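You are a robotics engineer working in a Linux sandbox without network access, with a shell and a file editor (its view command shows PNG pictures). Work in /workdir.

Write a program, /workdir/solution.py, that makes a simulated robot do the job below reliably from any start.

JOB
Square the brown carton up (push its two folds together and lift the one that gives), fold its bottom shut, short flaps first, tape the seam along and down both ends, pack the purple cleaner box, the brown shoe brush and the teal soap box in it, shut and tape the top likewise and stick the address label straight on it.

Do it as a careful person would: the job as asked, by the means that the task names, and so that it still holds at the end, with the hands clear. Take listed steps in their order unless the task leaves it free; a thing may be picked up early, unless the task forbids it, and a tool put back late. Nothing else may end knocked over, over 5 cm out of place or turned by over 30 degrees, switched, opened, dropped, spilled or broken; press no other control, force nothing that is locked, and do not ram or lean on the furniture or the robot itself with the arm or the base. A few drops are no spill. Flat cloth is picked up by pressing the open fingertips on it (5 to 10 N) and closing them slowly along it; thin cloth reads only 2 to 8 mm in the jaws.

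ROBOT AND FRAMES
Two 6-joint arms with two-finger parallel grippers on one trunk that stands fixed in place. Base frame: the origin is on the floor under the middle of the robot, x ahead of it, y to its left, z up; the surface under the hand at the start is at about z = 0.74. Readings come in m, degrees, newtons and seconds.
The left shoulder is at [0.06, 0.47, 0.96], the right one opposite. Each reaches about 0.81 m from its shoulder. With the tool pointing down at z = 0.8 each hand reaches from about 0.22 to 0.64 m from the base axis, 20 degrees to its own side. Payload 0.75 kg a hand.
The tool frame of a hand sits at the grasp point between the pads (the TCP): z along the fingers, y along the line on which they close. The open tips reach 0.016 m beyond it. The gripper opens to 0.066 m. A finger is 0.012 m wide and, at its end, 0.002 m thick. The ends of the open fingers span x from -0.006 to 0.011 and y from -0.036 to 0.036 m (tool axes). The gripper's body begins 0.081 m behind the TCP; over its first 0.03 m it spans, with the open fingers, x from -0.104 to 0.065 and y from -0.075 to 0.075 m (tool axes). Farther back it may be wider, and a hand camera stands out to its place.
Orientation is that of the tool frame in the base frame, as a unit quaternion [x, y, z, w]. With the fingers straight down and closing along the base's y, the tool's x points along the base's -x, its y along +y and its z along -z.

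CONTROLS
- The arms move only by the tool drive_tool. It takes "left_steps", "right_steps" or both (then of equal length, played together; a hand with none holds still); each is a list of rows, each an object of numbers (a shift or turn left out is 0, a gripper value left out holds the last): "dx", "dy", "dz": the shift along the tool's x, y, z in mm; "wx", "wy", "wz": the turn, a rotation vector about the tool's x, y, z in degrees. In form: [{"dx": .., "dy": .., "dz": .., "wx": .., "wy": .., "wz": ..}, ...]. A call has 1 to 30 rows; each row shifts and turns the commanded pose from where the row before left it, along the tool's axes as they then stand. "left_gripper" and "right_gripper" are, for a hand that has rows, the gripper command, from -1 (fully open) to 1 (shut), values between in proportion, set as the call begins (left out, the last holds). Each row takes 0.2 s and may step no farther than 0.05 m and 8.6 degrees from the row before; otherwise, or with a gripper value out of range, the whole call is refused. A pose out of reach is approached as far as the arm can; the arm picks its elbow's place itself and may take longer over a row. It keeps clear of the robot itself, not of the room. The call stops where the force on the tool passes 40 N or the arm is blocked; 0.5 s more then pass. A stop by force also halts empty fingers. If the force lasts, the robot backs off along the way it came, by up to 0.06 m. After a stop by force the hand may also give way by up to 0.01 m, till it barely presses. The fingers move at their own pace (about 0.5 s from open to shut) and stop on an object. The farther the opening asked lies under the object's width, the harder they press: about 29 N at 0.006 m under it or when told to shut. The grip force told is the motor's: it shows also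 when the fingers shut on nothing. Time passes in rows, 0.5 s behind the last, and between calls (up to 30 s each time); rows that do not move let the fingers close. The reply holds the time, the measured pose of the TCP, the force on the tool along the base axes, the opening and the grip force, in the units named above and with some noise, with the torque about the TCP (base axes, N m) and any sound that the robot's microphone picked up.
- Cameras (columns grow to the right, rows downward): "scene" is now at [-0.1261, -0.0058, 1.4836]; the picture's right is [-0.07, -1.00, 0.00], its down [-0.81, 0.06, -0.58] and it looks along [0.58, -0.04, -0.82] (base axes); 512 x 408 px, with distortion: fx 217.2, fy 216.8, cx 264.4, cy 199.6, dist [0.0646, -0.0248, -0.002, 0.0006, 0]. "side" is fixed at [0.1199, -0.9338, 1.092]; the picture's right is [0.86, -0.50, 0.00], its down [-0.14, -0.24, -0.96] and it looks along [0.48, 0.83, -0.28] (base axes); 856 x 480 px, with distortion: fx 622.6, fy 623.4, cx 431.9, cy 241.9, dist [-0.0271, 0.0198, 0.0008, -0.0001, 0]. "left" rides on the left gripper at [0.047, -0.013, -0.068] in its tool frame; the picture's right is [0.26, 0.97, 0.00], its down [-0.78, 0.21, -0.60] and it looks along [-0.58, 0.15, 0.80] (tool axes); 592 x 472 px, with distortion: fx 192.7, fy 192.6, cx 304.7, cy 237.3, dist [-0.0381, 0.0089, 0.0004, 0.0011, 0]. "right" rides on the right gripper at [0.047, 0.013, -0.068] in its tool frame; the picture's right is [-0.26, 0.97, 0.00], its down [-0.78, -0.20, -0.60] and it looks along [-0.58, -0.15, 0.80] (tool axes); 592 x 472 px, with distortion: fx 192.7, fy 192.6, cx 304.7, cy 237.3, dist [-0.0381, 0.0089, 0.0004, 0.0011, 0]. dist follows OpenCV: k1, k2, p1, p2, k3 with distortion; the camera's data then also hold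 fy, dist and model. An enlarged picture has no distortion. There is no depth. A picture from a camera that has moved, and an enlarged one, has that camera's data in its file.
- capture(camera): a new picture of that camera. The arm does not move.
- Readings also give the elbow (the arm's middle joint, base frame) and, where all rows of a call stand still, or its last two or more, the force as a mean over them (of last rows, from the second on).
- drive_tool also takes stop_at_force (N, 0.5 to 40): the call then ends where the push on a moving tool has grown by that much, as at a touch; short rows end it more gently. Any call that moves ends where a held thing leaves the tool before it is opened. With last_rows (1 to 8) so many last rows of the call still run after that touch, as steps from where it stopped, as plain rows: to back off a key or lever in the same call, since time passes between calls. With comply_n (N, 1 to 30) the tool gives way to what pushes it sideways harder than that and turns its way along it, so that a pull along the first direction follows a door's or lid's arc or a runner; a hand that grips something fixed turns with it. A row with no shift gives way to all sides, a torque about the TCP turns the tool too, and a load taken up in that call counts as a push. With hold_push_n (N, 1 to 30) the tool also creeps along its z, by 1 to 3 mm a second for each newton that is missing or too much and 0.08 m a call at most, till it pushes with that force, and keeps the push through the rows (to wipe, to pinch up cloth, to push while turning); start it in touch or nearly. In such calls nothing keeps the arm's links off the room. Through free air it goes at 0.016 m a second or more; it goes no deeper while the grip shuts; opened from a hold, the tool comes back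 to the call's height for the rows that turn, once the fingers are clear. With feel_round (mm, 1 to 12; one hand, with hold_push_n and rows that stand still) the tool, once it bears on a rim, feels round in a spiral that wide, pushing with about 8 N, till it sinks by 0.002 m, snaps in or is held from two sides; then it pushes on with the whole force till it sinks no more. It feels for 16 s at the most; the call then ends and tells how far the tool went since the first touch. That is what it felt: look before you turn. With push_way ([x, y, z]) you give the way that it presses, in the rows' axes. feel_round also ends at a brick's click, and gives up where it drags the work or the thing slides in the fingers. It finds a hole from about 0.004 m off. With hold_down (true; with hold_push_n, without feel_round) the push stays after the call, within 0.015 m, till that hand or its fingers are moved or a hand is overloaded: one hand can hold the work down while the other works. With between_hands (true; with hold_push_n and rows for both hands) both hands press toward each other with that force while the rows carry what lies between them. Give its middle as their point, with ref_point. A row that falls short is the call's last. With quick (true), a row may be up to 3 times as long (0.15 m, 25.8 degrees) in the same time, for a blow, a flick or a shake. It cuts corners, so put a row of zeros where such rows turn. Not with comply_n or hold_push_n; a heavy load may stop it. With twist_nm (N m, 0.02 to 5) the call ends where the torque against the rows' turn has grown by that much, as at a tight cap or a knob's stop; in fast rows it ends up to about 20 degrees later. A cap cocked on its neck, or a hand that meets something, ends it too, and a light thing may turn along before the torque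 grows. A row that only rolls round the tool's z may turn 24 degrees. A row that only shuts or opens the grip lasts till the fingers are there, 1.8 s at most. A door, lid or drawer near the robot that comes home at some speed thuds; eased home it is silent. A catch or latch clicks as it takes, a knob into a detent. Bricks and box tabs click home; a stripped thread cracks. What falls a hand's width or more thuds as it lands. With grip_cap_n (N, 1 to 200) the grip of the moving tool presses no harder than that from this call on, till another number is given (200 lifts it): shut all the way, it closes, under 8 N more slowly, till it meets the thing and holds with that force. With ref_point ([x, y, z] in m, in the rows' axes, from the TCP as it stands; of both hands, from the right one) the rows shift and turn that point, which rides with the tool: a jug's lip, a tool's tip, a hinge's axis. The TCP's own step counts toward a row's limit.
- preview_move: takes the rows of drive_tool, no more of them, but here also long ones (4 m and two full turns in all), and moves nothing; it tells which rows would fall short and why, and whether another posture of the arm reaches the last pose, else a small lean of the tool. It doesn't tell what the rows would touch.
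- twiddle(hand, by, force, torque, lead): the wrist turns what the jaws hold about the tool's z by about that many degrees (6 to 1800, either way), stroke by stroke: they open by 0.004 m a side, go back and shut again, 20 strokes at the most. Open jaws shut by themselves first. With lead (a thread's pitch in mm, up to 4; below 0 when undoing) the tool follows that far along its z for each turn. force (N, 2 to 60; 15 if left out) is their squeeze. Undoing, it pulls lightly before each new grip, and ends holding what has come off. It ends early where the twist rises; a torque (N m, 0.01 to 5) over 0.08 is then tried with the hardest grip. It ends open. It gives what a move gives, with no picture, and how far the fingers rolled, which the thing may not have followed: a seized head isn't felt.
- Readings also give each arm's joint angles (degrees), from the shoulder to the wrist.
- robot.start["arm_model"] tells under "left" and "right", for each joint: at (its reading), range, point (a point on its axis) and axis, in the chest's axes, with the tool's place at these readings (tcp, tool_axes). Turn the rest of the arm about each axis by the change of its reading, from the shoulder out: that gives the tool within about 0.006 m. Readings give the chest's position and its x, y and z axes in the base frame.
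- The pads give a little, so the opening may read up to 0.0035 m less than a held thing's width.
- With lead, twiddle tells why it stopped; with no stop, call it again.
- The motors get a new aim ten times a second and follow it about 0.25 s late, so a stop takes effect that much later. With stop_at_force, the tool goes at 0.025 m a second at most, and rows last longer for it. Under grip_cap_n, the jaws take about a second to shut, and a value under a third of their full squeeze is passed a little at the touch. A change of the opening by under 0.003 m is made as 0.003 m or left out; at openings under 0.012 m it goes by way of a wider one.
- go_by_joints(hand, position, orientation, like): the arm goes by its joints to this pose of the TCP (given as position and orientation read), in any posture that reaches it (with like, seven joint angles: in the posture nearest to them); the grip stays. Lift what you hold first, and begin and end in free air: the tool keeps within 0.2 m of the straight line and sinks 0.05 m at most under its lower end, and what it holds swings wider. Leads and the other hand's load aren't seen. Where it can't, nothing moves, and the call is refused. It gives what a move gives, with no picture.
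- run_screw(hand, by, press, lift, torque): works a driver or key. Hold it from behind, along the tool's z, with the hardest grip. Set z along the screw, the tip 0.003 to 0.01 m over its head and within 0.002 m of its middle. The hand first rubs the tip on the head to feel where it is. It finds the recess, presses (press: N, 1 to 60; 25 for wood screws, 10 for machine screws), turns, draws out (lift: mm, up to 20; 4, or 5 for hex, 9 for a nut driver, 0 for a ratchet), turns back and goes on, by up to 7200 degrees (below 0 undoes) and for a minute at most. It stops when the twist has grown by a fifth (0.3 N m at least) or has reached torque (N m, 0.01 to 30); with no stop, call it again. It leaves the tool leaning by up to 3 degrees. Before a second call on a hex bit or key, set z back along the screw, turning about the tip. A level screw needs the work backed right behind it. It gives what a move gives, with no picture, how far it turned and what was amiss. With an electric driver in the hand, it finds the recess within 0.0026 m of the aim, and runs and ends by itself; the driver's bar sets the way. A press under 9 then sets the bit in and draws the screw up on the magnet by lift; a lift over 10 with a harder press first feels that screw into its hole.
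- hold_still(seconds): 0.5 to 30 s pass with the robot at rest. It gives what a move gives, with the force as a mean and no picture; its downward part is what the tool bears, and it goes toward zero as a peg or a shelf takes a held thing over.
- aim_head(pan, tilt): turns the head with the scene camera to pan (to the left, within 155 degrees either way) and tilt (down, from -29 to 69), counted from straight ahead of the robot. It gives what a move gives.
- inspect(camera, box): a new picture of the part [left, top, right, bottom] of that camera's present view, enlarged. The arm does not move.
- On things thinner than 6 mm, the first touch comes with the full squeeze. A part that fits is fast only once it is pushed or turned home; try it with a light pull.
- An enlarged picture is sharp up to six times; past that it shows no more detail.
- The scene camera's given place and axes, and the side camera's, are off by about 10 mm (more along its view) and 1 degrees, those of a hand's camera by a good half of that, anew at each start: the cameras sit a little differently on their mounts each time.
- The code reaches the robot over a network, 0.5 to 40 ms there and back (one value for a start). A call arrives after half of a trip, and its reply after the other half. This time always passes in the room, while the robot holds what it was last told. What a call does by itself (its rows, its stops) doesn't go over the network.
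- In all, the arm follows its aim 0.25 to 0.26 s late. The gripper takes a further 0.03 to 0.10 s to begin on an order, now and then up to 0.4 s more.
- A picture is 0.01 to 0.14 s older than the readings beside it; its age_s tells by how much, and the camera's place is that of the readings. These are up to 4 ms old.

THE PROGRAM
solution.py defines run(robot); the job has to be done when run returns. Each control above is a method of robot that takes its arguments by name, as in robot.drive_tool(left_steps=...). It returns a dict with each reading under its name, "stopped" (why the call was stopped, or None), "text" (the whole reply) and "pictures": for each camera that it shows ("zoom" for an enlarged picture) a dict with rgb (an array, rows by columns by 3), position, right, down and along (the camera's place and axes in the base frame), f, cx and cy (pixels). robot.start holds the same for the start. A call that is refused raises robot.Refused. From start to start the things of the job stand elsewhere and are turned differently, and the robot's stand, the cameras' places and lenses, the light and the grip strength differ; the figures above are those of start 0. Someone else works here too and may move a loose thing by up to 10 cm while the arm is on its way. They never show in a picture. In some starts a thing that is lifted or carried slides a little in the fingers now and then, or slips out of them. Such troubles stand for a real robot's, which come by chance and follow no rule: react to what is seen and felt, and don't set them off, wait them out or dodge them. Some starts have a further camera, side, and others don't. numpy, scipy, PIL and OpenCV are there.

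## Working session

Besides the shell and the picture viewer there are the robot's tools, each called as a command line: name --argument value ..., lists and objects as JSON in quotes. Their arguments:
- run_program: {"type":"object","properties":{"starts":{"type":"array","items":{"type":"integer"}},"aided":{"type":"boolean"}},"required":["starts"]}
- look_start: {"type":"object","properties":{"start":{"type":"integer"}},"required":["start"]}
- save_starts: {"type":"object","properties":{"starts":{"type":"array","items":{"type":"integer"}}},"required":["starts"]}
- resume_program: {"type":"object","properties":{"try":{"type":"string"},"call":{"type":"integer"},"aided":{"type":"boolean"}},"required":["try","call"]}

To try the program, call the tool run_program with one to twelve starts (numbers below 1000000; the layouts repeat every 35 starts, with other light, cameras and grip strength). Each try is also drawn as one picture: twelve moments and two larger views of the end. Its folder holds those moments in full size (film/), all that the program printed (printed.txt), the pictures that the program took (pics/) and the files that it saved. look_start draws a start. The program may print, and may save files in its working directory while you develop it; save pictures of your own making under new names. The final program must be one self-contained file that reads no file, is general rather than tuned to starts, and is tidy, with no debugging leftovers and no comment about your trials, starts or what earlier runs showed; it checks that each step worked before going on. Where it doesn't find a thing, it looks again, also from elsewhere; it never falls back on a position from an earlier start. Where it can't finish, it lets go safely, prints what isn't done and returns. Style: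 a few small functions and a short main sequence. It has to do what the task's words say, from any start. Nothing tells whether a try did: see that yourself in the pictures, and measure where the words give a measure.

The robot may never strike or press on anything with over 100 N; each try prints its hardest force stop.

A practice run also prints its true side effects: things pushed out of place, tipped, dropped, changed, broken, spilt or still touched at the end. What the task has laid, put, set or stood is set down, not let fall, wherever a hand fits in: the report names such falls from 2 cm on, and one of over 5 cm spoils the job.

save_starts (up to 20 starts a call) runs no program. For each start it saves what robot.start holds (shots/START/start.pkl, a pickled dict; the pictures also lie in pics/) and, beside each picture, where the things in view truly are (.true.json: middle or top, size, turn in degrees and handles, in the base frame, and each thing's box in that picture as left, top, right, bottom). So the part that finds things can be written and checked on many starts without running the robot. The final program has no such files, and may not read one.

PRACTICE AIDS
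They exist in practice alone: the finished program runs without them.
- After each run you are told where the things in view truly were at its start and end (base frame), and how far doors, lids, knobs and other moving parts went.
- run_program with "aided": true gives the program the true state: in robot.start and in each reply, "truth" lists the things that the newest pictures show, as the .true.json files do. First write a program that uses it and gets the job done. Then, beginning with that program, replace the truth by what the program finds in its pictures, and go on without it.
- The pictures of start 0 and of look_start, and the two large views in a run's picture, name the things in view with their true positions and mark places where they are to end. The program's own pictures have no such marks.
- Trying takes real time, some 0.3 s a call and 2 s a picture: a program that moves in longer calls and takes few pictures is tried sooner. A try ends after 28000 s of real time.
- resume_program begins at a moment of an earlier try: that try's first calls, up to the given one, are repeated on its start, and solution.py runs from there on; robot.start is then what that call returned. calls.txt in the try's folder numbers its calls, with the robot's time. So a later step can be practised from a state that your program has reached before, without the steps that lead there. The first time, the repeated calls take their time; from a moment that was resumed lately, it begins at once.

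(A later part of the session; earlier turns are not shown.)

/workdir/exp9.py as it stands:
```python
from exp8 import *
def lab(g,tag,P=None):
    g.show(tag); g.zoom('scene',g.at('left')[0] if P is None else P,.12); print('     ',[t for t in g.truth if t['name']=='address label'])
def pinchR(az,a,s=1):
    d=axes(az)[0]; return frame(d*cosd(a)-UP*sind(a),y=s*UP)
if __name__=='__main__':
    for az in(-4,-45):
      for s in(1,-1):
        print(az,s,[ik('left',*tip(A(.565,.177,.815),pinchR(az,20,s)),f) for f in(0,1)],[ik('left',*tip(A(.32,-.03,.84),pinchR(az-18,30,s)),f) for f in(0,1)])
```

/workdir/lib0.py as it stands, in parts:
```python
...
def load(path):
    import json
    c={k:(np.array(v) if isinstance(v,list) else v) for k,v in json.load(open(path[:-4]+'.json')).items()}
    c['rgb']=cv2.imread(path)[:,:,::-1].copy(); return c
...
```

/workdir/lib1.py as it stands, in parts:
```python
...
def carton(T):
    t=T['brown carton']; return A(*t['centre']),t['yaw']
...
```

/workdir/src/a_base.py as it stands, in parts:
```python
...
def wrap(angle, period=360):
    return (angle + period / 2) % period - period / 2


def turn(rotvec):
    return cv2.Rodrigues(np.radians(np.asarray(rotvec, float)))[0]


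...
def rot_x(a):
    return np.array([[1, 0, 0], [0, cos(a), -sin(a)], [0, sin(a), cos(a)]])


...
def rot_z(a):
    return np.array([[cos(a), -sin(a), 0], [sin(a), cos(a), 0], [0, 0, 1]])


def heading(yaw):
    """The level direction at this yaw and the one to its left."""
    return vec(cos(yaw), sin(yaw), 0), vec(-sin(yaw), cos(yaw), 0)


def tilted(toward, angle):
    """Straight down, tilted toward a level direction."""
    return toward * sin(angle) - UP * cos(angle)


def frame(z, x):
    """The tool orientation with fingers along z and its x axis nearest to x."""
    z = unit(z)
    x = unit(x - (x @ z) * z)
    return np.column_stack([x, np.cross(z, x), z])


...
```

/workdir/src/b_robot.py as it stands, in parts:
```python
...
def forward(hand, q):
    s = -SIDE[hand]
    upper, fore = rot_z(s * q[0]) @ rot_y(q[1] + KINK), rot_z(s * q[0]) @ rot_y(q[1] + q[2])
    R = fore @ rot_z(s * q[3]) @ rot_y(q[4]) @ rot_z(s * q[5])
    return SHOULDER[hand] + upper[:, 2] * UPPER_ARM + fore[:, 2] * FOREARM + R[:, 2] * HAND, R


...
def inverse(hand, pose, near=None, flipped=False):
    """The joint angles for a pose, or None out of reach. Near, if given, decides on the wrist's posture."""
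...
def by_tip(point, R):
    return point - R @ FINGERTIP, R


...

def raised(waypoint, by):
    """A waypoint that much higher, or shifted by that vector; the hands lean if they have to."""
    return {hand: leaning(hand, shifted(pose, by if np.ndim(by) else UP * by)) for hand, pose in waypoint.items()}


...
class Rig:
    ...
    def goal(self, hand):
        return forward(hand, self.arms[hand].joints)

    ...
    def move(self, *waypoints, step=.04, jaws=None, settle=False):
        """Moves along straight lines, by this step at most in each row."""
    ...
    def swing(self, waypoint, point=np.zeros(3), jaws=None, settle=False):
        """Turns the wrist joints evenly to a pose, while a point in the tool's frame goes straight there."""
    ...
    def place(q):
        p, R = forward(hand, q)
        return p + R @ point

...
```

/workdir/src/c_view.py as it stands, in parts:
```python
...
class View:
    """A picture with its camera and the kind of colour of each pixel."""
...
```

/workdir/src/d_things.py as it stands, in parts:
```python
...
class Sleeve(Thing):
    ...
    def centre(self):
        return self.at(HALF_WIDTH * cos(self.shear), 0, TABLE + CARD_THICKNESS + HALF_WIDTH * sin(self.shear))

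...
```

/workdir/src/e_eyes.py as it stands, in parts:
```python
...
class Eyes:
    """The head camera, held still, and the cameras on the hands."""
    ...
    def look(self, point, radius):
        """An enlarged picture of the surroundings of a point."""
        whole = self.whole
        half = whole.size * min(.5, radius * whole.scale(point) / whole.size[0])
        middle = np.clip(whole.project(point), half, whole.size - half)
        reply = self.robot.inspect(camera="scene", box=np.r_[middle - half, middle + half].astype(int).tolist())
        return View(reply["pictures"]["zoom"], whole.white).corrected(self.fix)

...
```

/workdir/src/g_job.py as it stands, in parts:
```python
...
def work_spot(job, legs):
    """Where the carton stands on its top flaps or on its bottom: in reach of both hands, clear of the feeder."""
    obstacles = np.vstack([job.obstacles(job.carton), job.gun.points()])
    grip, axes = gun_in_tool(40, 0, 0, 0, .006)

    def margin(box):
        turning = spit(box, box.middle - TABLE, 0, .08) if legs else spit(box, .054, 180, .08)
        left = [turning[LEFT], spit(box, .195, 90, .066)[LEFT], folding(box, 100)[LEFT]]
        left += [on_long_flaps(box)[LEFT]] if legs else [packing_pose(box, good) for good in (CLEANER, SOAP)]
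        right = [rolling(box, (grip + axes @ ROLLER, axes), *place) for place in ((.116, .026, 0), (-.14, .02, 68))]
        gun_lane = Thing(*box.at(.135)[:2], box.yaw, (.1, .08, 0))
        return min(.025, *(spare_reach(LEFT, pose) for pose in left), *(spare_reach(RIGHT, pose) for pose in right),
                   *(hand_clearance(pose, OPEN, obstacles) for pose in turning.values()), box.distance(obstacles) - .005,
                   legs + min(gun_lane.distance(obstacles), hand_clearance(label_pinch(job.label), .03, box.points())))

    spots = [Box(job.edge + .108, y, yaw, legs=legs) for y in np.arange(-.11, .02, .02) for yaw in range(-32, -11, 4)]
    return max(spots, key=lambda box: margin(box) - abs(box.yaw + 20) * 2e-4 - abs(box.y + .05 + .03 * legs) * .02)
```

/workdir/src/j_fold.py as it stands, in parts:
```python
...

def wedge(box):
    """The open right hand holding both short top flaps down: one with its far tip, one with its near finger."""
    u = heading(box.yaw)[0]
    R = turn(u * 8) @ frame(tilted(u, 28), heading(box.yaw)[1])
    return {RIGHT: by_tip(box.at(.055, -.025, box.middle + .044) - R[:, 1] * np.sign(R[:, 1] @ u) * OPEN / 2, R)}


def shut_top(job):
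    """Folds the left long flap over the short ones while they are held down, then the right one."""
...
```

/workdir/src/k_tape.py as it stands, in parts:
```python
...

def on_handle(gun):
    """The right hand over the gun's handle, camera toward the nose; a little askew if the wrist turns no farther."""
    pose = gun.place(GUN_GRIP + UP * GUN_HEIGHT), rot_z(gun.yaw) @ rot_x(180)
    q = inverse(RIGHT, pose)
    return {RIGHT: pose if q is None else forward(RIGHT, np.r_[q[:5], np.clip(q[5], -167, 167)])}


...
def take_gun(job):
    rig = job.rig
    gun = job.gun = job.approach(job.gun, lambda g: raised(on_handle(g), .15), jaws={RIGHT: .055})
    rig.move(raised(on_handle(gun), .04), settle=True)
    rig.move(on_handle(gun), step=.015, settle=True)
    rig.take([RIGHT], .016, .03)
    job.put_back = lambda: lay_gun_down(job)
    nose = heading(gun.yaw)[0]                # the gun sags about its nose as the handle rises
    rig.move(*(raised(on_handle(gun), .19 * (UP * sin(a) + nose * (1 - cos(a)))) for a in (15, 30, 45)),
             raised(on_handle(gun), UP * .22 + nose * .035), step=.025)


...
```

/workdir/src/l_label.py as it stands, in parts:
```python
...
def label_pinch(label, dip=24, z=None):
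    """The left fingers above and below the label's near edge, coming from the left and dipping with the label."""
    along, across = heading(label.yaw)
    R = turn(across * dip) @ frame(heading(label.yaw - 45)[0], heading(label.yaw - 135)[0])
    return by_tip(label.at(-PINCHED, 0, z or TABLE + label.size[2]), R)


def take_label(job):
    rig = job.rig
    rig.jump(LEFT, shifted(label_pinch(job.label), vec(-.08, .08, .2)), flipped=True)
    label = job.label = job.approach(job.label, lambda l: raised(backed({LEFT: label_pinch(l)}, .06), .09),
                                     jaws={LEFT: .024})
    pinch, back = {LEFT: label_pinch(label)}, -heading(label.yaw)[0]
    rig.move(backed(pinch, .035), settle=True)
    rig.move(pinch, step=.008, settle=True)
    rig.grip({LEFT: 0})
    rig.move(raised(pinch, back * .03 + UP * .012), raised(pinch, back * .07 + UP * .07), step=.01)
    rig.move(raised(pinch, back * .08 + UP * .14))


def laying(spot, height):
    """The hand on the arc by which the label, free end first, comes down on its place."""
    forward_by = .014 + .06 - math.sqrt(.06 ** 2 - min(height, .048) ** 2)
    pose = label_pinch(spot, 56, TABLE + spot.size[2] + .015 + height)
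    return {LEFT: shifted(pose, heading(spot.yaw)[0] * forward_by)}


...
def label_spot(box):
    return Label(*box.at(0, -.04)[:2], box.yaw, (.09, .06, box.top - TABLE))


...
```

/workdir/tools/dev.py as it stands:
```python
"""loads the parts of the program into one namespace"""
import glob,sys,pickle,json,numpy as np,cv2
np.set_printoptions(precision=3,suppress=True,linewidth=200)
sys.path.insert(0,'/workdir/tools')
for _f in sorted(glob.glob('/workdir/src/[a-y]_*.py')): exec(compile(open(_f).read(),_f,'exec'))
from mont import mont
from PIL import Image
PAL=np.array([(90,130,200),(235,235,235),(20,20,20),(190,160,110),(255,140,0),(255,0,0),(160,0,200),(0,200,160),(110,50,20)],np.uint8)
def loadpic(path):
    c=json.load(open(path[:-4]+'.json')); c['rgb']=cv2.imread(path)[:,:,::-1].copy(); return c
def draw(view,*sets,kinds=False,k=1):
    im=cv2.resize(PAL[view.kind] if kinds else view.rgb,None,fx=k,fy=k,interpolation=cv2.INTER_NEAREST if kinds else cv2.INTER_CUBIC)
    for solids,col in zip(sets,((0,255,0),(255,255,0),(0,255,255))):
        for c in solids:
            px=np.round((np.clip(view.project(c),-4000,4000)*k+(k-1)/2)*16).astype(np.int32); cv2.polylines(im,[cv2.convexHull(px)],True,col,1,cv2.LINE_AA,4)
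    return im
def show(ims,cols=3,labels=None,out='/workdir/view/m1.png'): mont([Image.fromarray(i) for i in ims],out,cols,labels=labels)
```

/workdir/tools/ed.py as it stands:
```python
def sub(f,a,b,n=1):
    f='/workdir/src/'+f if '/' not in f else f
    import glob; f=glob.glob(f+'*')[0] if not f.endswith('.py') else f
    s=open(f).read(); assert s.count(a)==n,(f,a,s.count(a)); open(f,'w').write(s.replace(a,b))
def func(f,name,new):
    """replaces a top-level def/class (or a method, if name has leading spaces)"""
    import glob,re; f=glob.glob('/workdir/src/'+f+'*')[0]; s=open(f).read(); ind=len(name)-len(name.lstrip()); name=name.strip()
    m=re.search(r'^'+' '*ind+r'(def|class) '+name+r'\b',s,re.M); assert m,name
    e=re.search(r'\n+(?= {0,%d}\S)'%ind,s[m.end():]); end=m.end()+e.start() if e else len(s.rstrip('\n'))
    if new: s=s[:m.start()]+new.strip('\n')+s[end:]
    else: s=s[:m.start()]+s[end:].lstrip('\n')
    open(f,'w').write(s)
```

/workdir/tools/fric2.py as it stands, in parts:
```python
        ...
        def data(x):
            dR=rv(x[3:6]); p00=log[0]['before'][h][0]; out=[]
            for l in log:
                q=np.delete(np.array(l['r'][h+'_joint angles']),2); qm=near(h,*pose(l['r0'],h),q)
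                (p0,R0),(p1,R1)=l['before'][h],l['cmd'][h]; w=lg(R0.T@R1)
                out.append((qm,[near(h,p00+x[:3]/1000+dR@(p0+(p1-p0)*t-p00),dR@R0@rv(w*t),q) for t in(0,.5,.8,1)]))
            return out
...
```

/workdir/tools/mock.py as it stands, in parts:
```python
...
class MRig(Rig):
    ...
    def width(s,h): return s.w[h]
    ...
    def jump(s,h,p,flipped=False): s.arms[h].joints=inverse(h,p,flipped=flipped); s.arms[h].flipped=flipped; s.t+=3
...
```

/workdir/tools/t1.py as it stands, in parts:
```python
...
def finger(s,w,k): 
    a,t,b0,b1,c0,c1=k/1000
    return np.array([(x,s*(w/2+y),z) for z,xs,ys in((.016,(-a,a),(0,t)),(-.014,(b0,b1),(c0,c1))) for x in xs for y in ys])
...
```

```bash
cd /workdir/tools; python - <<'E'
from mock import *
def pinch(label,dip,diag,z=None):
    along, across = heading(label.yaw)
    R = turn(across * dip) @ frame(heading(label.yaw - diag)[0], heading(label.yaw - diag-90)[0])
    return by_tip(label.at(-PINCHED, 0, z or TABLE + label.size[2]), R)
for diag,dip in((45,56),(45,48),(52,58),(38,45),(30,45)):
  print(diag,dip)
  for x,y,yaw in((.338,-.01,-20),(.338,-.09,-24),(.338,-.09,-16),(.388,-.05,-12),(.388,-.05,-20),(.438,-.01,-20)):
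    sp=label_spot(Box(x,y,yaw,legs=False))
    print('  ',x,y,yaw,*[np.round(inverse(LEFT,pinch(sp,dip,diag,.851+h))).astype(int) for h in(0,.05,.11)])
E
```

```text
45 56
   0.338 -0.01 -20 [ 58  27 111 119  21   2] [ 58  20 110  98  18  25] [ 58  14 107  67  20  57]
   0.338 -0.09 -24 [62 37 93 94 18 29] [62 31 91 73 19 50] [62 26 88 52 23 73]
   0.338 -0.09 -16 [ 65  37  93 106  10  23] [65 31 91 67 10 63] [65 26 88 36 16 94]
   0.388 -0.05 -12 [ 59  35  96 109  12  18] [59 29 94 76 12 53] [59 24 91 44 17 85]
   0.388 -0.05 -20 [56 35 96 95 20 25] [56 29 94 77 21 45] [56 24 91 56 24 67]
   0.438 -0.01 -20 [47 35 96 90 26 26] [47 29 94 76 27 41] [47 24 91 60 31 59]
45 48
   0.338 -0.01 -20 [ 60  27 115 143  23 -26] [ 60  20 114 128  18 -10] [ 60  13 111  93  14  26]
   0.338 -0.09 -24 [ 64  36  96 124  17  -6] [ 64  30  96 102  14  17] [64 24 92 68 15 52]
   0.338 -0.09 -16 [ 67  37  96 156  12 -31] [ 67  31  95 129   6  -4] [67 25 92 42  7 83]
   0.388 -0.05 -12 [ 60  35  99 150  14 -27] [ 60  29  98 127   9  -3] [60 23 95 59  8 65]
   0.388 -0.05 -20 [ 57  35  99 123  20  -7] [ 57  29  98 103  17  14] [57 23 95 73 17 46]
   0.438 -0.01 -20 [ 48  35 100 111  25   0] [48 29 99 96 23 16] [48 22 96 75 24 39]
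52 58
   0.338 -0.01 -20 [ 55  29 111 116  31   4] [ 55  22 110 103  28  19] [ 55  15 107  84  27  41]
   0.338 -0.09 -24 [ 59  39  92 100  27  23] [59 33 91 87 27 37] [59 27 88 70 29 56]
   0.338 -0.09 -16 [ 62  38  94 114  20  15] [62 32 93 94 18 35] [62 26 90 68 19 63]
   0.388 -0.05 -12 [ 56  37  96 113  22  14] [56 31 95 96 20 32] [56 25 92 72 21 58]
   0.388 -0.05 -20 [ 53  37  95 100  30  21] [53 31 94 88 29 34] [53 26 91 72 31 52]
   0.438 -0.01 -20 [45 38 94 93 35 23] [45 32 93 83 36 34] [45 26 90 71 38 49]
38 45
   0.338 -0.01 -20 [ 64  26 115 169  17 -50] [ 64  19 114 160   9 -41] [ 64  12 110  64   4  55]
   0.338 -0.09 -24 [ 67  35  97 153   9 -34] [ 67  29  96 104   4  14] [67 24 92 27  9 92]
   0.338 -0.09 -16 [  70   36   95 -143    9  -92] [  70   31   93  -90    5 -145] [ 70  25  90 -30  10 155]
   0.388 -0.05 -12 [  64   35   98 -160    9  -76] [  64   29   97 -118    4 -118] [ 64  23  94 -23   8 146]
   0.388 -0.05 -20 [ 60  34 100 147  11 -30] [ 60  28  99 111   7   7] [60 22 95 42  9 76]
   0.438 -0.01 -20 [ 52  33 101 125  16 -13] [ 52  27 100  99  13  13] [52 21 97 62 15 52]
30 45
   0.338 -0.01 -20 [  68   26  112 -145   12  -93] [  68   19  111 -104    7 -134] [ 68  13 107 -39  11 161]
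   0.338 -0.09 -24 [  70   35   94 -102    6 -137] [ 70  30  93 -44   8 164] [ 70  24  89 -21  16 141]
   0.338 -0.09 -16 [  73   37   91  -83   14 -149] [  73   32   89  -59   16 -174] [ 73  26  85 -39  22 165]
   0.388 -0.05 -12 [  67   35   94  -92   12 -141] [  67   29   93  -62   14 -172] [ 67  24  89 -39  20 163]
   0.388 -0.05 -20 [  64   33   98 -129    5 -111] [ 64  28  96 -42   6 161] [ 64  22  92 -15  14 134]
   0.438 -0.01 -20 [ 56  32 100 146   5 -32] [56 26 99 44  4 71] [ 56  20  95  13  13 102]
```

```bash
cd /workdir/tools; python - <<'E'
from ed import *
sub('l','frame(heading(label.yaw - 45)[0], heading(label.yaw - 135)[0])','frame(heading(label.yaw - 51)[0], heading(label.yaw - 141)[0])')
sub('l','label_pinch(spot, 56, TABLE + spot.size[2] + .015 + height)','label_pinch(spot, 59, TABLE + spot.size[2] + .017 + height)')
sub('l','forward_by = .014 + .06','forward_by = .011 + .06')
sub('g','''    spots = [Box(job.edge + .108, y, yaw, legs=legs) for y in np.arange(-.11, .02, .02) for yaw in range(-32, -11, 4)]
''','''    yaws = np.arange(-12, np.interp(job.edge, (.23, .33), (-25, -34)), -4)
    spots = [Box(job.edge + .108, y, yaw, legs=legs) for y in np.arange(-.11, .02, .02) for yaw in yaws]
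''')
sub('b','''def raised(waypoint, by):''','''def rolled_within(hand, pose, least, most):
    """The pose, turned about the fingers no more than it takes to keep the last joint between these angles."""
    q, middle = inverse(hand, pose), (least + most) / 2
    return pose if q is None else forward(hand, np.r_[q[:5], np.clip(middle + wrap(q[5] - middle), least, most)])


def raised(waypoint, by):''')
func('k','on_handle','''
def on_handle(gun):
    """The right hand over the gun's handle, with its camera toward the nose."""
    return {RIGHT: rolled_within(RIGHT, (gun.place(GUN_GRIP + UP * GUN_HEIGHT), rot_z(gun.yaw) @ rot_x(180)), -167, 167)}
''')
sub('k','''    rig.move(raised(on_handle(gun), .04), settle=True)''','''    rig.swing(raised(on_handle(gun), .12))
    rig.move(raised(on_handle(gun), .04), settle=True)''')
func('j','wedge','''
def wedge(box):
    """The open right hand holding both short top flaps down: one with its far tip, one with its near finger."""
    u, w = heading(box.yaw)
    R = turn(u * 8) @ frame(tilted(u, 28), w)
    pose = by_tip(box.at(.055, -.025, box.middle + .044) - R[:, 1] * np.sign(R[:, 1] @ u) * OPEN / 2, R)
    return {RIGHT: rolled_within(RIGHT, pose, -163, 0)}
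''')
E
python mock.py "[5]" label | cut -c1-200; python mock.py "[6,12,21,34,28,2]" | cut -c1-200
```

```text
5 0.23000000000000004 sq 0.03 [(-0.07, np.float64(-20.0)), (-0.01, np.float64(-20.0))] 588 
    take_label:18 swing 4 [ 10  24 118 -63 -52 144] {}
    take_label:21 move 4 [ 13  41 111 -54 -57 131] {'clutterl': 12}
    take_label:22 move 6 [ 16  45 105 -52 -54 133] {'feederl': 8, 'clutterl': 12}
    take_label:24 move 13 [ 19  27 124 -48 -53 131] {}
    take_label:25 move 3 [ 19  14 125 -56 -46 143] {}
    stick_label:48 swing 41 [  53   20   99 -106  -30 -130] [ 47   7 100  10  53  63] {}
    stick_label:51 move 3 [  53   24  102  -93  -29 -145] {}
    stick_label:52 move 15 [  54   30  108  -70  -29 -170] {'cartonl': 0, 'limitl': 6}
    stick_label:53 move 5 [51 24 99 11 37 64] {'hands': 6}
    stick_label:54 move 7 [ 51  27 100  13  33  62] {'cartonr': -7, 'hands': 8}
    stick_label:56 move 6 [  52   23  115  -73  -31 -169] {'cartonl': 5, 'limitl': 6}
    stick_label:57 move 7 [  20    1  128 -106  -54 -155] {'limitl': 9}
    stick_label:59 move 5 [ 55  23 101   9  35  69] {'cartonr': 2}
    stick_label:60 move 5 [ 55  25 102  10  32  67] {'cartonr': -6}
    stick_label:59 move 5 [ 59  22 103   7  34  74] {'cartonr': 2}
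    stick_label:60 move 5 [ 59  24 104   8  30  73] {'cartonr': -7}
    stick_label:61 move 7 [57 -1 96  5 63 76] {}
[98, 146, 166, 186, 201, 295, 319, 342, 363, 387, 415, 431, 544, 588] {'clea': (np.float64(0.48), np.float64(0.31), 0), 'shoe': (np.float64(0.4), np.float64(0.69), 0), 'soap': (np.float64(0.28), np.fl
near_end:97 swing cartonG 2 [(5, 1), (5, 1)]
6 0.33 sq -0.11 [(-0.07, np.float64(-20.0)), (-0.01, np.float64(-20.0))] 600 drawn
12 0.28 sq -0.09 [(-0.07, np.float64(-16.0)), (-0.05, np.float64(-12.0))] 595 drawn
21 0.23 sq -0.06 [(-0.05, np.float64(-20.0)), (-0.05, np.float64(-16.0))] 588 
34 0.23 sq -0.11 [(-0.09, np.float64(-20.0)), (-0.09, np.float64(-24.0))] 597 
28 0.28 sq -0.11 [(-0.09, np.float64(-20.0)), (-0.05, np.float64(-20.0))] 589 
2 0.23 sq -0.07 [(-0.07, np.float64(-12.0)), (-0.09, np.float64(-16.0))] 596 drawn
take_gun:31 move leafletG 4 [(2, -3), (2, -3), (6, 4)]
near_end:97 swing cartonG 12 [(12, -3), (2, -3), (21, -1)]
take_label:21 move clutterl 1 [(21, -3)]
take_label:22 move clutterl 1 [(21, -1)]
lay_gun_down:47 move leafletG 2 [(2, -2), (2, -2)]
```

```bash
cd /workdir/tools; python - <<'E'
from ed import *
sub('l','frame(heading(label.yaw - 51)[0], heading(label.yaw - 141)[0])','frame(heading(label.yaw - 45)[0], heading(label.yaw - 135)[0])')
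sub('l','label_pinch(spot, 59, TABLE','label_pinch(spot, 58, TABLE')
sub('l','''    take_label(job)
''','''    take_label(job)
    rig.jump(LEFT, laying(label_spot(job.carton), .16)[LEFT])
''')
sub('l','rig.move(raised(pinch, back * .08 + UP * .14))','rig.move(raised(pinch, back * .08 + UP * .19))')
E
python mock.py "[5,12]" label | cut -c1-200
cat > build.py <<'E'
"""build.py [dev] [k=v ...] -> solution.py"""
import sys,glob
src=''.join(open(f).read() for f in sorted(glob.glob('/workdir/src/[a-y]_*.py')))
if 'dev' in sys.argv:
    src+='\n\nCONFIG=dict(%s)\n'%','.join(a for a in sys.argv[1:] if '=' in a)+open('/workdir/tools/tail.py').read()
open('/workdir/solution.py','w').write(src); compile(src,'solution.py','exec'); print(len(src.splitlines()),'lines')
E
cat > tail.py <<'E'
# ---- development only: logging, truth, resuming
import sys,pickle,glob,time,traceback,os
np.set_printoptions(precision=3,suppress=True,linewidth=200)
LOG=open('log.txt','a')
def log(*a): print(*a,file=LOG,flush=True)
def caller(skip=('move','swing','follow','play','grip','take','wait','jump','roll','approach','call','f','find','look','views','from_hand','dev_find','<lambda>','see_gun','find_carton','<genexpr>','<dictcomp>','dev_gun')):
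    f=sys._getframe(1); out=[]
    while f and len(out)<1:
        if f.f_code.co_name not in skip and f.f_code.co_name!='caller': out.append(f'{f.f_code.co_name}:{f.f_lineno-f.f_code.co_firstlineno}')
        f=f.f_back
    return out[0]
def cpose(T):
    th=[t['now'] if 'left' in n or 'right' in n else 180-t['now'] for n,t in T.items() if n.endswith(' wall')]; th=th[0] if th else 90
    e=vec(cos(th),0,sin(th)); n=vec(-sin(th),0,cos(th)); V=vec(0,1,0)
    mid={'front':-.075*e-vec(0,0,.002),'back':.075*e+vec(0,0,.002),'left':vec(-.11,0,0)+.002*n,'right':vec(.11,0,0)-.002*n}; P=[];Q=[]
    for k,m in mid.items():
        w=T.get('brown carton' if k=='front' else f'brown carton {k} wall')
        if w: P.append(m); Q.append(w['centre'])
        for f,s in(('top',1),('bottom',-1)):
            t=T.get(f'brown carton {k} {f} flap')
            if t: P.append(m+V*s*(.046 if k in('front','back') else .042)); Q.append(t['pivot'])
    if len(P)<3: return None
    P,Q=np.array(P),np.array(Q); R=Rotation.align_vectors(Q-Q.mean(0),P-P.mean(0))[0].as_matrix(); return Q.mean(0)-R@P.mean(0),R,th
def carton_text(T):
    c=cpose(T)
    if not c: return '-'
    c,M,th=c; yaw=wrap(math.degrees(math.atan2(M[1,0],M[0,0]))+45,180)-45
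    return f"c{c} yaw{yaw:.1f} uz{M[2,0]:.2f} vz{M[2,1]:.2f} th{th:.0f} "+' '.join(f"{n[13]}{n.split()[3][0]}{t['now']:.0f}" for n,t in sorted(T.items()) if n.endswith(' flap') and abs(t['now'])>4)
NAMES={'cleaner box':'purple cleaner box','shoe brush':'brown shoe brush','soap box':'teal soap box','label':'address label'}
class Spy:
    def __init__(s,robot): s.r=robot; s.start=robot.start; s.Refused=robot.Refused; s.n=0; s.T={}; s.job=None; s.last=robot.start; s.pics=0; s.t0=time.time()
    def call(s,name,**k):
        try: r=getattr(s.r,name)(**k)
        except s.Refused as e: log('   REFUSED',name,caller(),e); raise
        s.n+=1; s.last=r; s.pics+=name in('capture','inspect')
        if name in('capture','inspect') and 'truth' in r: s.T={t['name']:t for t in r['truth']}
        return r
    def __getattr__(s,name):
        def f(**k):
            r=s.call(name,**k)
            if name in('drive_tool','go_by_joints','hold_still') and s.job:
                rig=s.job.rig; rig.reply=r; who=caller(); hands=[h for h in SIDE if k.get(h+'_steps') or k.get('hand')==h]
                n=len(k.get(hands[0]+'_steps',[])) if hands else 0
                heard=re.findall(r'heard[^\n]*',r['text'])
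                log(f"{s.n:4d} {r['time_s']:6.1f} {who:20s} {name[0]}{n:<2d}",*[f"{h[0].upper()}{np.round(1000*(rig.pose(h)[0]-rig.goal(h)[0])).astype(int)} w{1000*rig.width(h):.0f}" for h in hands],*heard,r['stopped'] or '')
                if CONFIG.get('snap')=='all' and who.split(':')[0] not in('calibrate','survey') or who.split(':')[0] in CONFIG.get('snap','').split():
                    if n>1 and getattr(s.job,'carton',None):
                        s.job.eyes.look(s.job.carton.at(z=.83) if 'good' not in who else rig.pose(LEFT)[0],.27); log(f'        pic{s.pics}',carton_text(s.T))
                        if CONFIG.get('side') and 'side' in s.start['pictures']: s.call('capture',camera='side')
            return r
        return f
_find=Eyes.find
def dev_find(self,guess,reach=.3):
    spy=self.robot; t0=time.process_time()
    try: t=_find(self,guess,reach)
    except Failed: log(f'     FIND FAILED pic{spy.pics}',guess,'|',carton_text(spy.T)); raise
    finally: FINDS.append((spy.pics,guess,locals().get('t'),self.fix,self.whole.white)); pickle.dump([(p,*[None if x is None else (type(x).__name__,vars(x)) for x in(g,f)],a,b) for p,g,f,a,b in FINDS],open('finds.pkl','wb'))
    T=spy.T; txt=f"({t.x:.3f} {t.y:.3f} {t.yaw:.0f})"+''.join(f' {k}{getattr(t,k):.0f}' for k in t.loose)
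    if t.name=='carton':
        c=cpose(T)
        if c: txt+=f" err{np.round(1000*((t.centre() if isinstance(t,Sleeve) else t.at(z=t.middle))-c[0])).astype(int)} | "+carton_text(T)
    else:
        k=T.get(NAMES.get(t.name)) or next((v for n,v in T.items() if t.name=='tape gun' and 'gun' in n and 'centre' in v),None)
        if k: txt+=f" err{np.round(1000*(t.at()-k['centre'])[:2]).astype(int)} {wrap(t.yaw-k['yaw']-90*(t.name=='label'),180):.0f} z{k['centre'][2]:.3f} tilt{k['tilt']}"
    log(f'     find pic{spy.pics} {caller()} {t.name}',txt,f'{time.process_time()-t0:.1f}s'); return t
FINDS=[]; Eyes.find=dev_find
_see=see_gun
def dev_gun(job):
    roller,axes=_see(job); p,R=job.rig.pose(RIGHT); k=next((v for n,v in job.robot.T.items() if 'gun' in n and 'centre' in v),None)
    log(f'     gun pic{job.robot.pics} sag{math.degrees(math.asin(axes[2,0])):.0f} skew{math.degrees(math.asin(axes[1,0])):.0f} roller{roller}',np.round(1000*(p+R@(roller-axes@ROLLER)-k['centre'])).astype(int) if k else '')
    return roller,axes
see_gun=dev_gun
def pack_state(o):
    if isinstance(o,Thing): return ('T',type(o).__name__,dict(vars(o)))
    if isinstance(o,dict): return {k:pack_state(v) for k,v in o.items()}
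    return o
def unpack_state(o):
    if isinstance(o,tuple) and len(o)==3 and isinstance(o[0],str) and o[0]=='T': return globals()[o[1]](**o[2])
    if isinstance(o,dict): return {k:unpack_state(v) for k,v in o.items()}
    return o
_print=print
def print(*a,**k):
    _print(*a,**k)
    if 'file' not in k: log('!!',*a)
_attempt=attempt; STATES=[]
def attempt(job,step,*a):
    spy=job.robot; number=next((i for i,s in enumerate(STEPS) if s[1:]==(step,*a)),None)
    if number is not None:
        spy.job=job; log(f"== {number} {step.__name__} {a} after call {spy.n} t={spy.last['time_s']} real {time.time()-spy.t0:.0f}")
        STATES.append(dict(number=number,n=spy.n,pics=spy.pics,t=spy.last['time_s'],pos=spy.last['left_position']+spy.last['right_position'],job=pack_state({k:v for k,v in vars(job).items() if k not in('robot','rig','eyes','put_back')}),
                           arms={h:dict(vars(x)) for h,x in job.rig.arms.items()},eyes=(job.eyes.fix,job.eyes.mount,dict(vars(job.eyes.whole)) if not STATES else None)))
        pickle.dump(STATES,open('states.pkl','wb'))
        if number==1: log('fix',job.eyes.fix*vec(1e3,1e3,1e3,1,1,1),*[x.offset for x in job.rig.arms.values()],job.eyes.mount,'edge',job.edge)
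        if number>CONFIG.get('to',99): raise GaveUp
    return _attempt(job,step,*a)
_run=run
def run(robot):
    spy=Spy(robot); s=robot.start
    try:
        if s['time_s']==0: return _run(spy)
        pos=s['left_position']+s['right_position']
        S=[(np.abs(np.subtract(x['pos'],pos)).max()+abs(x['t']-s['time_s'])*1e-4,f,x,X[0]) for f in glob.glob(f"/workdir/runs/{CONFIG.get('src',0):03d}_*/states.pkl") for X in [pickle.load(open(f,'rb'))] for x in X]
        d,f,x,first=min(S,key=lambda k:k[0]); log('state from',f,x['number'],d); spy.n,spy.pics=x['n'],0
        job=Job.__new__(Job); job.robot=spy; job.rig=Rig(spy); job.put_back=None; vars(job).update(unpack_state(x['job']))
        for h,a in job.rig.arms.items(): vars(a).update(x['arms'][h])
        e=job.eyes=Eyes.__new__(Eyes); e.rig,e.robot,e.fix,e.mount=job.rig,spy,*x['eyes'][:2]; e.whole=View.__new__(View); vars(e.whole).update(first['eyes'][2])
        for number,(_,step,*a) in enumerate(STEPS):
            if number>=x['number']: attempt(job,step,*a)
        for h in SIDE: job.rig.jump(h,READY[h])
    except GaveUp: pass
    except Exception: log(traceback.format_exc()); _print(traceback.format_exc()[-600:])
    finally:
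        if spy.job and spy.job.carton: spy.job.eyes.look(spy.job.carton.at(z=.83),.2); log('END',spy.n,spy.last['time_s'],carton_text(spy.T)); log(*[f"\n    {n}: { {k:v for k,v in t.items() if k not in('box','name')} }" for n,t in spy.T.items() if 'now' not in t])
E
python build.py dev snap=\"all\"
```

```text
5 0.23000000000000004 sq 0.03 [(-0.07, np.float64(-20.0)), (-0.01, np.float64(-20.0))] 590 
    take_label:18 swing 4 [ 14  21 121 -54 -46 139] {}
    take_label:21 move 4 [ 16  39 115 -44 -53 126] {}
    take_label:22 move 6 [ 19  43 108 -42 -50 127] {'feederl': 7}
    take_label:24 move 13 [ 22  25 126 -39 -49 126] {}
    take_label:25 move 5 [ 23   5 124 -57 -33 150] {}
    stick_label:49 swing 33 [55 19 98 60 25 64] [ 47   7 100  10  53  63] {}
    stick_label:52 move 3 [ 55  23 101  75  22  47] {}
    stick_label:53 move 15 [ 57  28 108 108  21  13] {'cartonl': 5}
    stick_label:54 move 5 [51 24 99 11 37 64] {'hands': 2}
    stick_label:55 move 7 [ 51  27 100  13  33  62] {'cartonr': -7, 'hands': 4}
    stick_label:57 move 6 [ 55  21 115 104  22  16] {'cartonl': 10}
    stick_label:58 move 7 [ 24  -4 129  70  46  32] {}
    stick_label:60 move 5 [ 55  23 101   9  35  69] {'cartonr': 2}
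    stick_label:61 move 5 [ 55  25 102  10  32  67] {'cartonr': -6}
    stick_label:60 move 5 [ 59  22 103   7  34  74] {'cartonr': 2}
    stick_label:61 move 5 [ 59  24 104   8  30  73] {'cartonr': -7}
    stick_label:62 move 7 [57 -1 96  5 63 76] {}
12 0.28 sq -0.09 [(-0.07, np.float64(-16.0)), (-0.05, np.float64(-12.0))] 596 drawn
    take_label:18 swing 5 [ 25  20 122 -36 -40 129] {}
    take_label:21 move 4 [ 26  39 115 -28 -50 120] {}
    take_label:22 move 6 [ 28  43 107 -27 -46 121] {'feederl': 7}
    take_label:24 move 13 [ 33  26 124 -20 -44 118] {}
    take_label:25 move 5 [ 34   6 122 -32 -24 133] {}
    stick_label:49 swing 23 [55 28 82 41 23 88] [36 12 92 17 60 41] {}
    stick_label:52 move 3 [55 32 85 55 19 74] {}
    stick_label:53 move 15 [57 36 93 93 13 35] {'cartonl': 5}
    stick_label:54 move 5 [41 27 94 19 43 41] {'hands': 2}
    stick_label:55 move 7 [41 29 95 21 40 39] {'cartonr': -7, 'hands': 4}
    stick_label:57 move 6 [ 56  29 101  95  14  33] {'cartonl': 10}
    stick_label:58 move 7 [ 32   0 125  74  34  39] {}
    stick_label:60 move 5 [45 24 99 19 40 44] {'cartonr': 2}
    stick_label:61 move 5 [ 45  27 100  20  37  42] {'cartonr': -6}
    stick_label:60 move 5 [ 48  22 103  18  38  48] {'cartonr': 2}
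    stick_label:61 move 5 [ 48  24 104  20  34  45] {'cartonr': -7}
    stick_label:62 move 7 [43  1 94 13 67 52] {}
near_end:97 swing cartonG 4 [(12, -3), (12, 0), (5, 1)]
stick_label:54 move hands 2 [(5, 2), (12, 2)]
1822 lines
```

run_program --starts '[5,0,22]' --aided true

```text
start 5: the program ran to its end; ended at 1 s after 2 calls; force stops 0; side effects: none; picture: runs/070_start5/film.png
truly, at the start (base frame, m): brown carton middle [0.474, -0.001, 0.742], turned -88.0 degrees; purple cleaner box middle [0.288, 0.168, 0.761], turned -93.0 degrees; brown carton inside top [0.434, -0.002, 0.818], turned -88.0 degrees; brown shoe brush middle [0.436, 0.203, 0.756], turned -80.0 degrees; teal soap box middle [0.297, 0.042, 0.754], turned -168.0 degrees; address label middle [0.595, 0.175, 0.815], turned -94.0 degrees; brown carton front bottom flap middle [0.39, -0.003, 0.742], turned to 0.0 degrees (shut 90.0, open 0.0); brown carton back bottom flap middle [0.394, -0.153, 0.751], turned to 0.0 degrees (shut 90.0, open 0.0); brown carton left bottom flap middle [0.393, 0.032, 0.748], turned to 0.0 degrees (shut 90.0, open 0.0); brown carton left wall middle [0.473, 0.034, 0.748], turned to 2.0 degrees (shut 90.0, open 0.0); brown carton back wall middle [0.478, -0.151, 0.751], turned to 178.0 degrees (shut 90.0, open 0.0); label feeder middle [0.633, 0.172, 0.777], turned -94.0 degrees; brown carton left top flap middle [0.553, 0.036, 0.748], turned to 0.0 degrees (shut 90.0, open 0.0); brown carton front top flap middle [0.557, 0.001, 0.742], turned to 0.0 degrees (shut 90.0, open 0.0); brown carton back top flap middle [0.561, -0.149, 0.751], turned to 0.0 degrees (shut 90.0, open 0.0); folded teal t-shirt middle [0.428, 0.513, 0.771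], turned -89.0 degrees
truly, at the end (base frame, m): brown carton middle [0.474, -0.001, 0.742], turned -88.0 degrees; purple cleaner box middle [0.288, 0.168, 0.761], turned -93.0 degrees; brown carton inside top [0.434, -0.002, 0.818], turned -88.0 degrees; brown shoe brush middle [0.436, 0.203, 0.756], turned -80.0 degrees; teal soap box middle [0.297, 0.042, 0.754], turned -168.0 degrees; address label middle [0.595, 0.175, 0.815], turned -94.0 degrees; brown carton front bottom flap middle [0.39, -0.003, 0.742], turned to 0.0 degrees (shut 90.0, open 0.0); brown carton back bottom flap middle [0.394, -0.153, 0.751], turned to 0.0 degrees (shut 90.0, open 0.0); brown carton left bottom flap middle [0.393, 0.032, 0.748], turned to 0.0 degrees (shut 90.0, open 0.0); brown carton left wall middle [0.473, 0.034, 0.748], turned to 2.0 degrees (shut 90.0, open 0.0); brown carton back wall middle [0.478, -0.151, 0.751], turned to 178.0 degrees (shut 90.0, open 0.0); label feeder middle [0.633, 0.172, 0.777], turned -94.0 degrees; brown carton left top flap middle [0.553, 0.036, 0.748], turned to 0.0 degrees (shut 90.0, open 0.0); brown carton front top flap middle [0.557, 0.001, 0.742], turned to 0.0 degrees (shut 90.0, open 0.0); brown carton back top flap middle [0.561, -0.149, 0.751], turned to 0.0 degrees (shut 90.0, open 0.0); folded teal t-shirt middle [0.428, 0.513, 0.771], turned -89.0 degrees
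truly, parts that move: brown carton front bottom flap turns from 90 (shut) to 0 (open) degrees: 0 at the start, 0 to 0 on the way, 0 at the end; brown carton back bottom flap turns from 90 (shut) to 0 (open) degrees: 0 at the start, 0 to 0 on the way, 0 at the end; brown carton left bottom flap turns from 90 (shut) to 0 (open) degrees: 0 at the start, 0 to 0 on the way, 0 at the end; brown carton left wall turns from 90 (shut) to 0 (open) degrees: 2 at the start, 2 to 2 on the way, 2 at the end; brown carton back wall turns from 90 (shut) to 0 (open) degrees: 178 at the start, 178 to 178 on the way, 178 at the end; brown carton left top flap turns from 90 (shut) to 0 (open) degrees: 0 at the start, 0 to 0 on the way, 0 at the end; brown carton front top flap turns from 90 (shut) to 0 (open) degrees: 0 at the start, 0 to 0 on the way, 0 at the end; brown carton back top flap turns from 90 (shut) to 0 (open) degrees: 0 at the start, 0 to 0 on the way, 0 at the end
Traceback (most recent call last):
  File "solution.py", line 1809, in run
    if s['time_s']==0: return _run(spy)
                              ~~~~^^^^^
  File "solution.py", line 1701, in run
    attempt(job, step, *arguments)
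    ~~~~~~~^^^^^^^^^^^^^^^^^^^^^^^
  File "solution.py", line 1798, in attempt
    spy.job=job; log(f"== {number} {step.__name__} {a} after call {spy.n} t={spy.last['time_s']} real {time.time()-spy.t0:.0f}")
                                                                             ~~~~~~~~^^^^^^^^^^
KeyError: 'time_s'

start 0: the program ran to its end; ended at 1 s after 2 calls; force stops 0; side effects: none; picture: runs/070_start0/film.png
truly, at the start (base frame, m): brown carton middle [0.517, -0.204, 0.742], turned -77.0 degrees; purple cleaner box middle [0.281, -0.059, 0.761], turned -85.0 degrees; brown carton inside top [0.478, -0.213, 0.818], turned -77.0 degrees; brown shoe brush middle [0.365, 0.099, 0.756], turned -15.0 degrees; teal soap box middle [0.4, -0.028, 0.754], turned -51.0 degrees; address label middle [0.6, 0.016, 0.815], turned -89.0 degrees; brown carton back bottom flap middle [0.469, -0.369, 0.751], turned to 0.0 degrees (shut 90.0, open 0.0); brown carton right bottom flap middle [0.481, -0.403, 0.744], turned to -0.0 degrees (shut 90.0, open 0.0); brown carton back wall middle [0.551, -0.35, 0.751], turned to 178.0 degrees (shut 90.0, open 0.0); brown carton front bottom flap middle [0.435, -0.223, 0.742], turned to 0.0 degrees (shut 90.0, open 0.0); brown carton right wall middle [0.559, -0.385, 0.744], turned to 2.0 degrees (shut 90.0, open 0.0); brown carton left bottom flap middle [0.431, -0.188, 0.748], turned to 0.0 degrees (shut 90.0, open 0.0); brown carton left wall middle [0.509, -0.17, 0.748], turned to 2.0 degrees (shut 90.0, open 0.0); brown carton back top flap middle [0.632, -0.331, 0.751], turned to 0.0 degrees (shut 90.0, open 0.0); brown carton right top flap middle [0.636, -0.366, 0.744], turned to -0.0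 degrees (shut 90.0, open 0.0); red tape gun middle [0.474, -0.584, 0.769], turned 11.0 degrees
truly, at the end (base frame, m): brown carton middle [0.517, -0.204, 0.742], turned -77.0 degrees; purple cleaner box middle [0.281, -0.059, 0.761], turned -85.0 degrees; brown carton inside top [0.478, -0.213, 0.818], turned -77.0 degrees; brown shoe brush middle [0.365, 0.099, 0.756], turned -15.0 degrees; teal soap box middle [0.4, -0.028, 0.754], turned -51.0 degrees; address label middle [0.6, 0.016, 0.815], turned -89.0 degrees; brown carton back bottom flap middle [0.469, -0.369, 0.751], turned to 0.0 degrees (shut 90.0, open 0.0); brown carton right bottom flap middle [0.481, -0.403, 0.744], turned to -0.0 degrees (shut 90.0, open 0.0); brown carton back wall middle [0.551, -0.35, 0.751], turned to 178.0 degrees (shut 90.0, open 0.0); brown carton front bottom flap middle [0.435, -0.223, 0.742], turned to 0.0 degrees (shut 90.0, open 0.0); brown carton right wall middle [0.559, -0.385, 0.744], turned to 2.0 degrees (shut 90.0, open 0.0); brown carton left bottom flap middle [0.431, -0.188, 0.748], turned to 0.0 degrees (shut 90.0, open 0.0); brown carton left wall middle [0.509, -0.17, 0.748], turned to 2.0 degrees (shut 90.0, open 0.0); brown carton back top flap middle [0.632, -0.331, 0.751], turned to 0.0 degrees (shut 90.0, open 0.0); brown carton right top flap middle [0.636, -0.366, 0.744], turned to -0.0 degrees (shut 90.0, open 0.0); red tape gun middle [0.474, -0.584, 0.769], turned 11.0 degrees
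truly, parts that move: brown carton back bottom flap turns from 90 (shut) to 0 (open) degrees: 0 at the start, 0 to 0 on the way, 0 at the end; brown carton right bottom flap turns from 90 (shut) to 0 (open) degrees: -0 at the start, -0 to -0 on the way, -0 at the end; brown carton back wall turns from 90 (shut) to 0 (open) degrees: 178 at the start, 178 to 178 on the way, 178 at the end; brown carton front bottom flap turns from 90 (shut) to 0 (open) degrees: 0 at the start, 0 to 0 on the way, 0 at the end; brown carton right wall turns from 90 (shut) to 0 (open) degrees: 2 at the start, 2 to 2 on the way, 2 at the end; brown carton left bottom flap turns from 90 (shut) to 0 (open) degrees: 0 at the start, 0 to 0 on the way, 0 at the end; brown carton left wall turns from 90 (shut) to 0 (open) degrees: 2 at the start, 2 to 2 on the way, 2 at the end; brown carton back top flap turns from 90 (shut) to 0 (open) degrees: 0 at the start, 0 to 0 on the way, 0 at the end
Traceback (most recent call last):
  File "solution.py", line 1809, in run
    if s['time_s']==0: return _run(spy)
                              ~~~~^^^^^
  File "solution.py", line 1701, in run
    attempt(job, step, *arguments)
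    ~~~~~~~^^^^^^^^^^^^^^^^^^^^^^^
  File "solution.py", line 1798, in attempt
    spy.job=job; log(f"== {number} {step.__name__} {a} after call {spy.n} t={spy.last['time_s']} real {time.time()-spy.t0:.0f}")
                                                                             ~~~~~~~~^^^^^^^^^^
KeyError: 'time_s'

start 22: the program ran to its end; ended at 1 s after 2 calls; force stops 0; side effects: none; picture: runs/070_start22/film.png
truly, at the start (base frame, m): brown carton middle [0.418, -0.253, 0.742], turned -94.0 degrees; purple cleaner box middle [0.32, -0.041, 0.761], turned -96.0 degrees; brown carton inside top [0.379, -0.251, 0.818], turned -94.0 degrees; brown shoe brush middle [0.452, -0.056, 0.756], turned -54.0 degrees; teal soap box middle [0.448, 0.081, 0.754], turned 78.0 degrees; address label middle [0.545, 0.013, 0.815], turned -89.0 degrees; brown carton back wall middle [0.408, -0.403, 0.751], turned to 178.0 degrees (shut 90.0, open 0.0); brown carton back bottom flap middle [0.325, -0.397, 0.751], turned to 0.0 degrees (shut 90.0, open 0.0); brown carton back top flap middle [0.492, -0.409, 0.751], turned to 0.0 degrees (shut 90.0, open 0.0); brown carton front bottom flap middle [0.335, -0.248, 0.742], turned to 0.0 degrees (shut 90.0, open 0.0); brown carton left wall middle [0.421, -0.218, 0.748], turned to 2.0 degrees (shut 90.0, open 0.0); brown carton left bottom flap middle [0.341, -0.213, 0.748], turned to 0.0 degrees (shut 90.0, open 0.0); brown carton front top flap middle [0.502, -0.259, 0.742], turned to 0.0 degrees (shut 90.0, open 0.0); brown carton left top flap middle [0.5, -0.224, 0.748], turned to 0.0 degrees (shut 90.0, open 0.0); folded teal t-shirt middle [0.428, 0.313, 0.771], turned -89.0 degrees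; folded teal t-shirt middle [0.431, 0.317, 0.75], turned -91.0 degrees
truly, at the end (base frame, m): brown carton middle [0.418, -0.253, 0.742], turned -94.0 degrees; purple cleaner box middle [0.32, -0.041, 0.761], turned -96.0 degrees; brown carton inside top [0.379, -0.251, 0.818], turned -94.0 degrees; brown shoe brush middle [0.452, -0.056, 0.756], turned -54.0 degrees; teal soap box middle [0.448, 0.081, 0.754], turned 78.0 degrees; address label middle [0.545, 0.013, 0.815], turned -89.0 degrees; brown carton back wall middle [0.408, -0.403, 0.751], turned to 178.0 degrees (shut 90.0, open 0.0); brown carton back bottom flap middle [0.325, -0.397, 0.751], turned to 0.0 degrees (shut 90.0, open 0.0); brown carton back top flap middle [0.492, -0.409, 0.751], turned to 0.0 degrees (shut 90.0, open 0.0); brown carton front bottom flap middle [0.335, -0.248, 0.742], turned to 0.0 degrees (shut 90.0, open 0.0); brown carton left wall middle [0.421, -0.218, 0.748], turned to 2.0 degrees (shut 90.0, open 0.0); brown carton left bottom flap middle [0.341, -0.213, 0.748], turned to 0.0 degrees (shut 90.0, open 0.0); brown carton front top flap middle [0.502, -0.259, 0.742], turned to 0.0 degrees (shut 90.0, open 0.0); brown carton left top flap middle [0.5, -0.224, 0.748], turned to 0.0 degrees (shut 90.0, open 0.0); folded teal t-shirt middle [0.428, 0.313, 0.771], turned -89.0 degrees; folded teal t-shirt middle [0.431, 0.317, 0.75], turned -91.0 degrees
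truly, parts that move: brown carton back wall turns from 90 (shut) to 0 (open) degrees: 178 at the start, 178 to 178 on the way, 178 at the end; brown carton back bottom flap turns from 90 (shut) to 0 (open) degrees: 0 at the start, 0 to 0 on the way, 0 at the end; brown carton back top flap turns from 90 (shut) to 0 (open) degrees: 0 at the start, 0 to 0 on the way, 0 at the end; brown carton front bottom flap turns from 90 (shut) to 0 (open) degrees: 0 at the start, 0 to 0 on the way, 0 at the end; brown carton left wall turns from 90 (shut) to 0 (open) degrees: 2 at the start, 2 to 2 on the way, 2 at the end; brown carton left bottom flap turns from 90 (shut) to 0 (open) degrees: 0 at the start, 0 to 0 on the way, 0 at the end; brown carton front top flap turns from 90 (shut) to 0 (open) degrees: 0 at the start, 0 to 0 on the way, 0 at the end; brown carton left top flap turns from 90 (shut) to 0 (open) degrees: 0 at the start, 0 to 0 on the way, 0 at the end
Traceback (most recent call last):
  File "solution.py", line 1809, in run
    if s['time_s']==0: return _run(spy)
                              ~~~~^^^^^
  File "solution.py", line 1701, in run
    attempt(job, step, *arguments)
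    ~~~~~~~^^^^^^^^^^^^^^^^^^^^^^^
  File "solution.py", line 1798, in attempt
    spy.job=job; log(f"== {number} {step.__name__} {a} after call {spy.n} t={spy.last['time_s']} real {time.time()-spy.t0:.0f}")
                                                                             ~~~~~~~~^^^^^^^^^^
KeyError: 'time_s'
```

```bash
cd /workdir; grep -n "capture\|inspect" lib0.py exp*.py | cut -c1-260 | head; python - <<'E'
import pickle
s=pickle.load(open('shots/5/start.pkl','rb')); print(s.keys()); print(s['pictures']['right'].keys())
d=pickle.load(open('runs/069_start14/data.pkl','rb')); print(type(d), len(d)); x=d[0] if isinstance(d,list) else list(d.values())[0]; print(type(x)); print(x.keys() if isinstance(x,dict) else [type(k) if not isinstance(k,dict) else k.keys() for k in x])
E
cat runs/070_start5/calls.txt; ls runs/070_start5/pics; cat runs/070_start5/pics/*scene.json | head -c 900
```

```text
lib0.py:123:        r=s.robot.capture(camera=cam); s.cams[cam]=r['pictures'][cam]; s.truth=r.get('truth'); return s.cams[cam]
lib0.py:128:        r=s.robot.inspect(camera=cam,box=[int(u-w),int(v-hh),int(u+w),int(v+hh)]); s.truth=r.get('truth'); return r['pictures']['zoom']
dict_keys(['stopped', 'text', 'time_s', 'left_position', 'left_orientation', 'left_contact_force', 'left_ft_torque', 'left_gripper_width', 'left_gripper_force', 'left_joint angles', 'left_elbow', 'right_position', 'right_orientation', 'right_contact_force', 'right_ft_torque', 'right_gripper_width', 'right_gripper_force', 'right_joint angles', 'right_elbow', 'chest position', 'chest axes', 'head pan, tilt', 'pictures', 'arm_model'])
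dict_keys(['position', 'right', 'down', 'along', 'f', 'cx', 'cy', 'fy', 'dist', 'model', 'age_s', 'rgb'])
<class 'list'> 19
<class 'tuple'>
[<class 'str'>, dict_keys(['brown carton', 'purple cleaner box', 'brown carton inside', 'brown shoe brush', 'teal soap box', 'address label', 'brown carton right bottom flap', 'brown carton back wall', 'brown carton back bottom flap', 'brown carton back top flap', 'red tape gun', 'folded teal t-shirt', 'yellow knob', 'red toe brush'])]
1 1.1 s aim_head
2 1.2 s capture
000_left.json
000_left.png
000_right.json
000_right.png
000_scene.json
000_scene.png
000_side.json
000_side.png
002_scene.json
002_scene.png
{"position": [-0.1155, 0.0064, 1.4979], "right": [0.0695, -0.9976, 0.0], "down": [-0.7085, -0.0494, -0.704], "along": [0.7023, 0.0489, -0.7102], "f": 225.7, "cx": 264.4, "cy": 199.6, "fy": 225.2, "dist": [0.0646, -0.0248, -0.002, 0.0006, 0], "model": "radial", "age_s": 0.04}{"position": [-0.1227, -0.0001, 1.4875], "right": [-0.0012, -1.0, 0.0], "down": [-0.7883, 0.0009, -0.6153], "along": [0.6153, -0.0007, -0.7883], "f": 225.7, "cx": 264.4, "cy": 199.6, "fy": 225.2, "dist": [0.0646, -0.0248, -0.002, 0.0006, 0], "model": "radial", "age_s": 0.036}
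```

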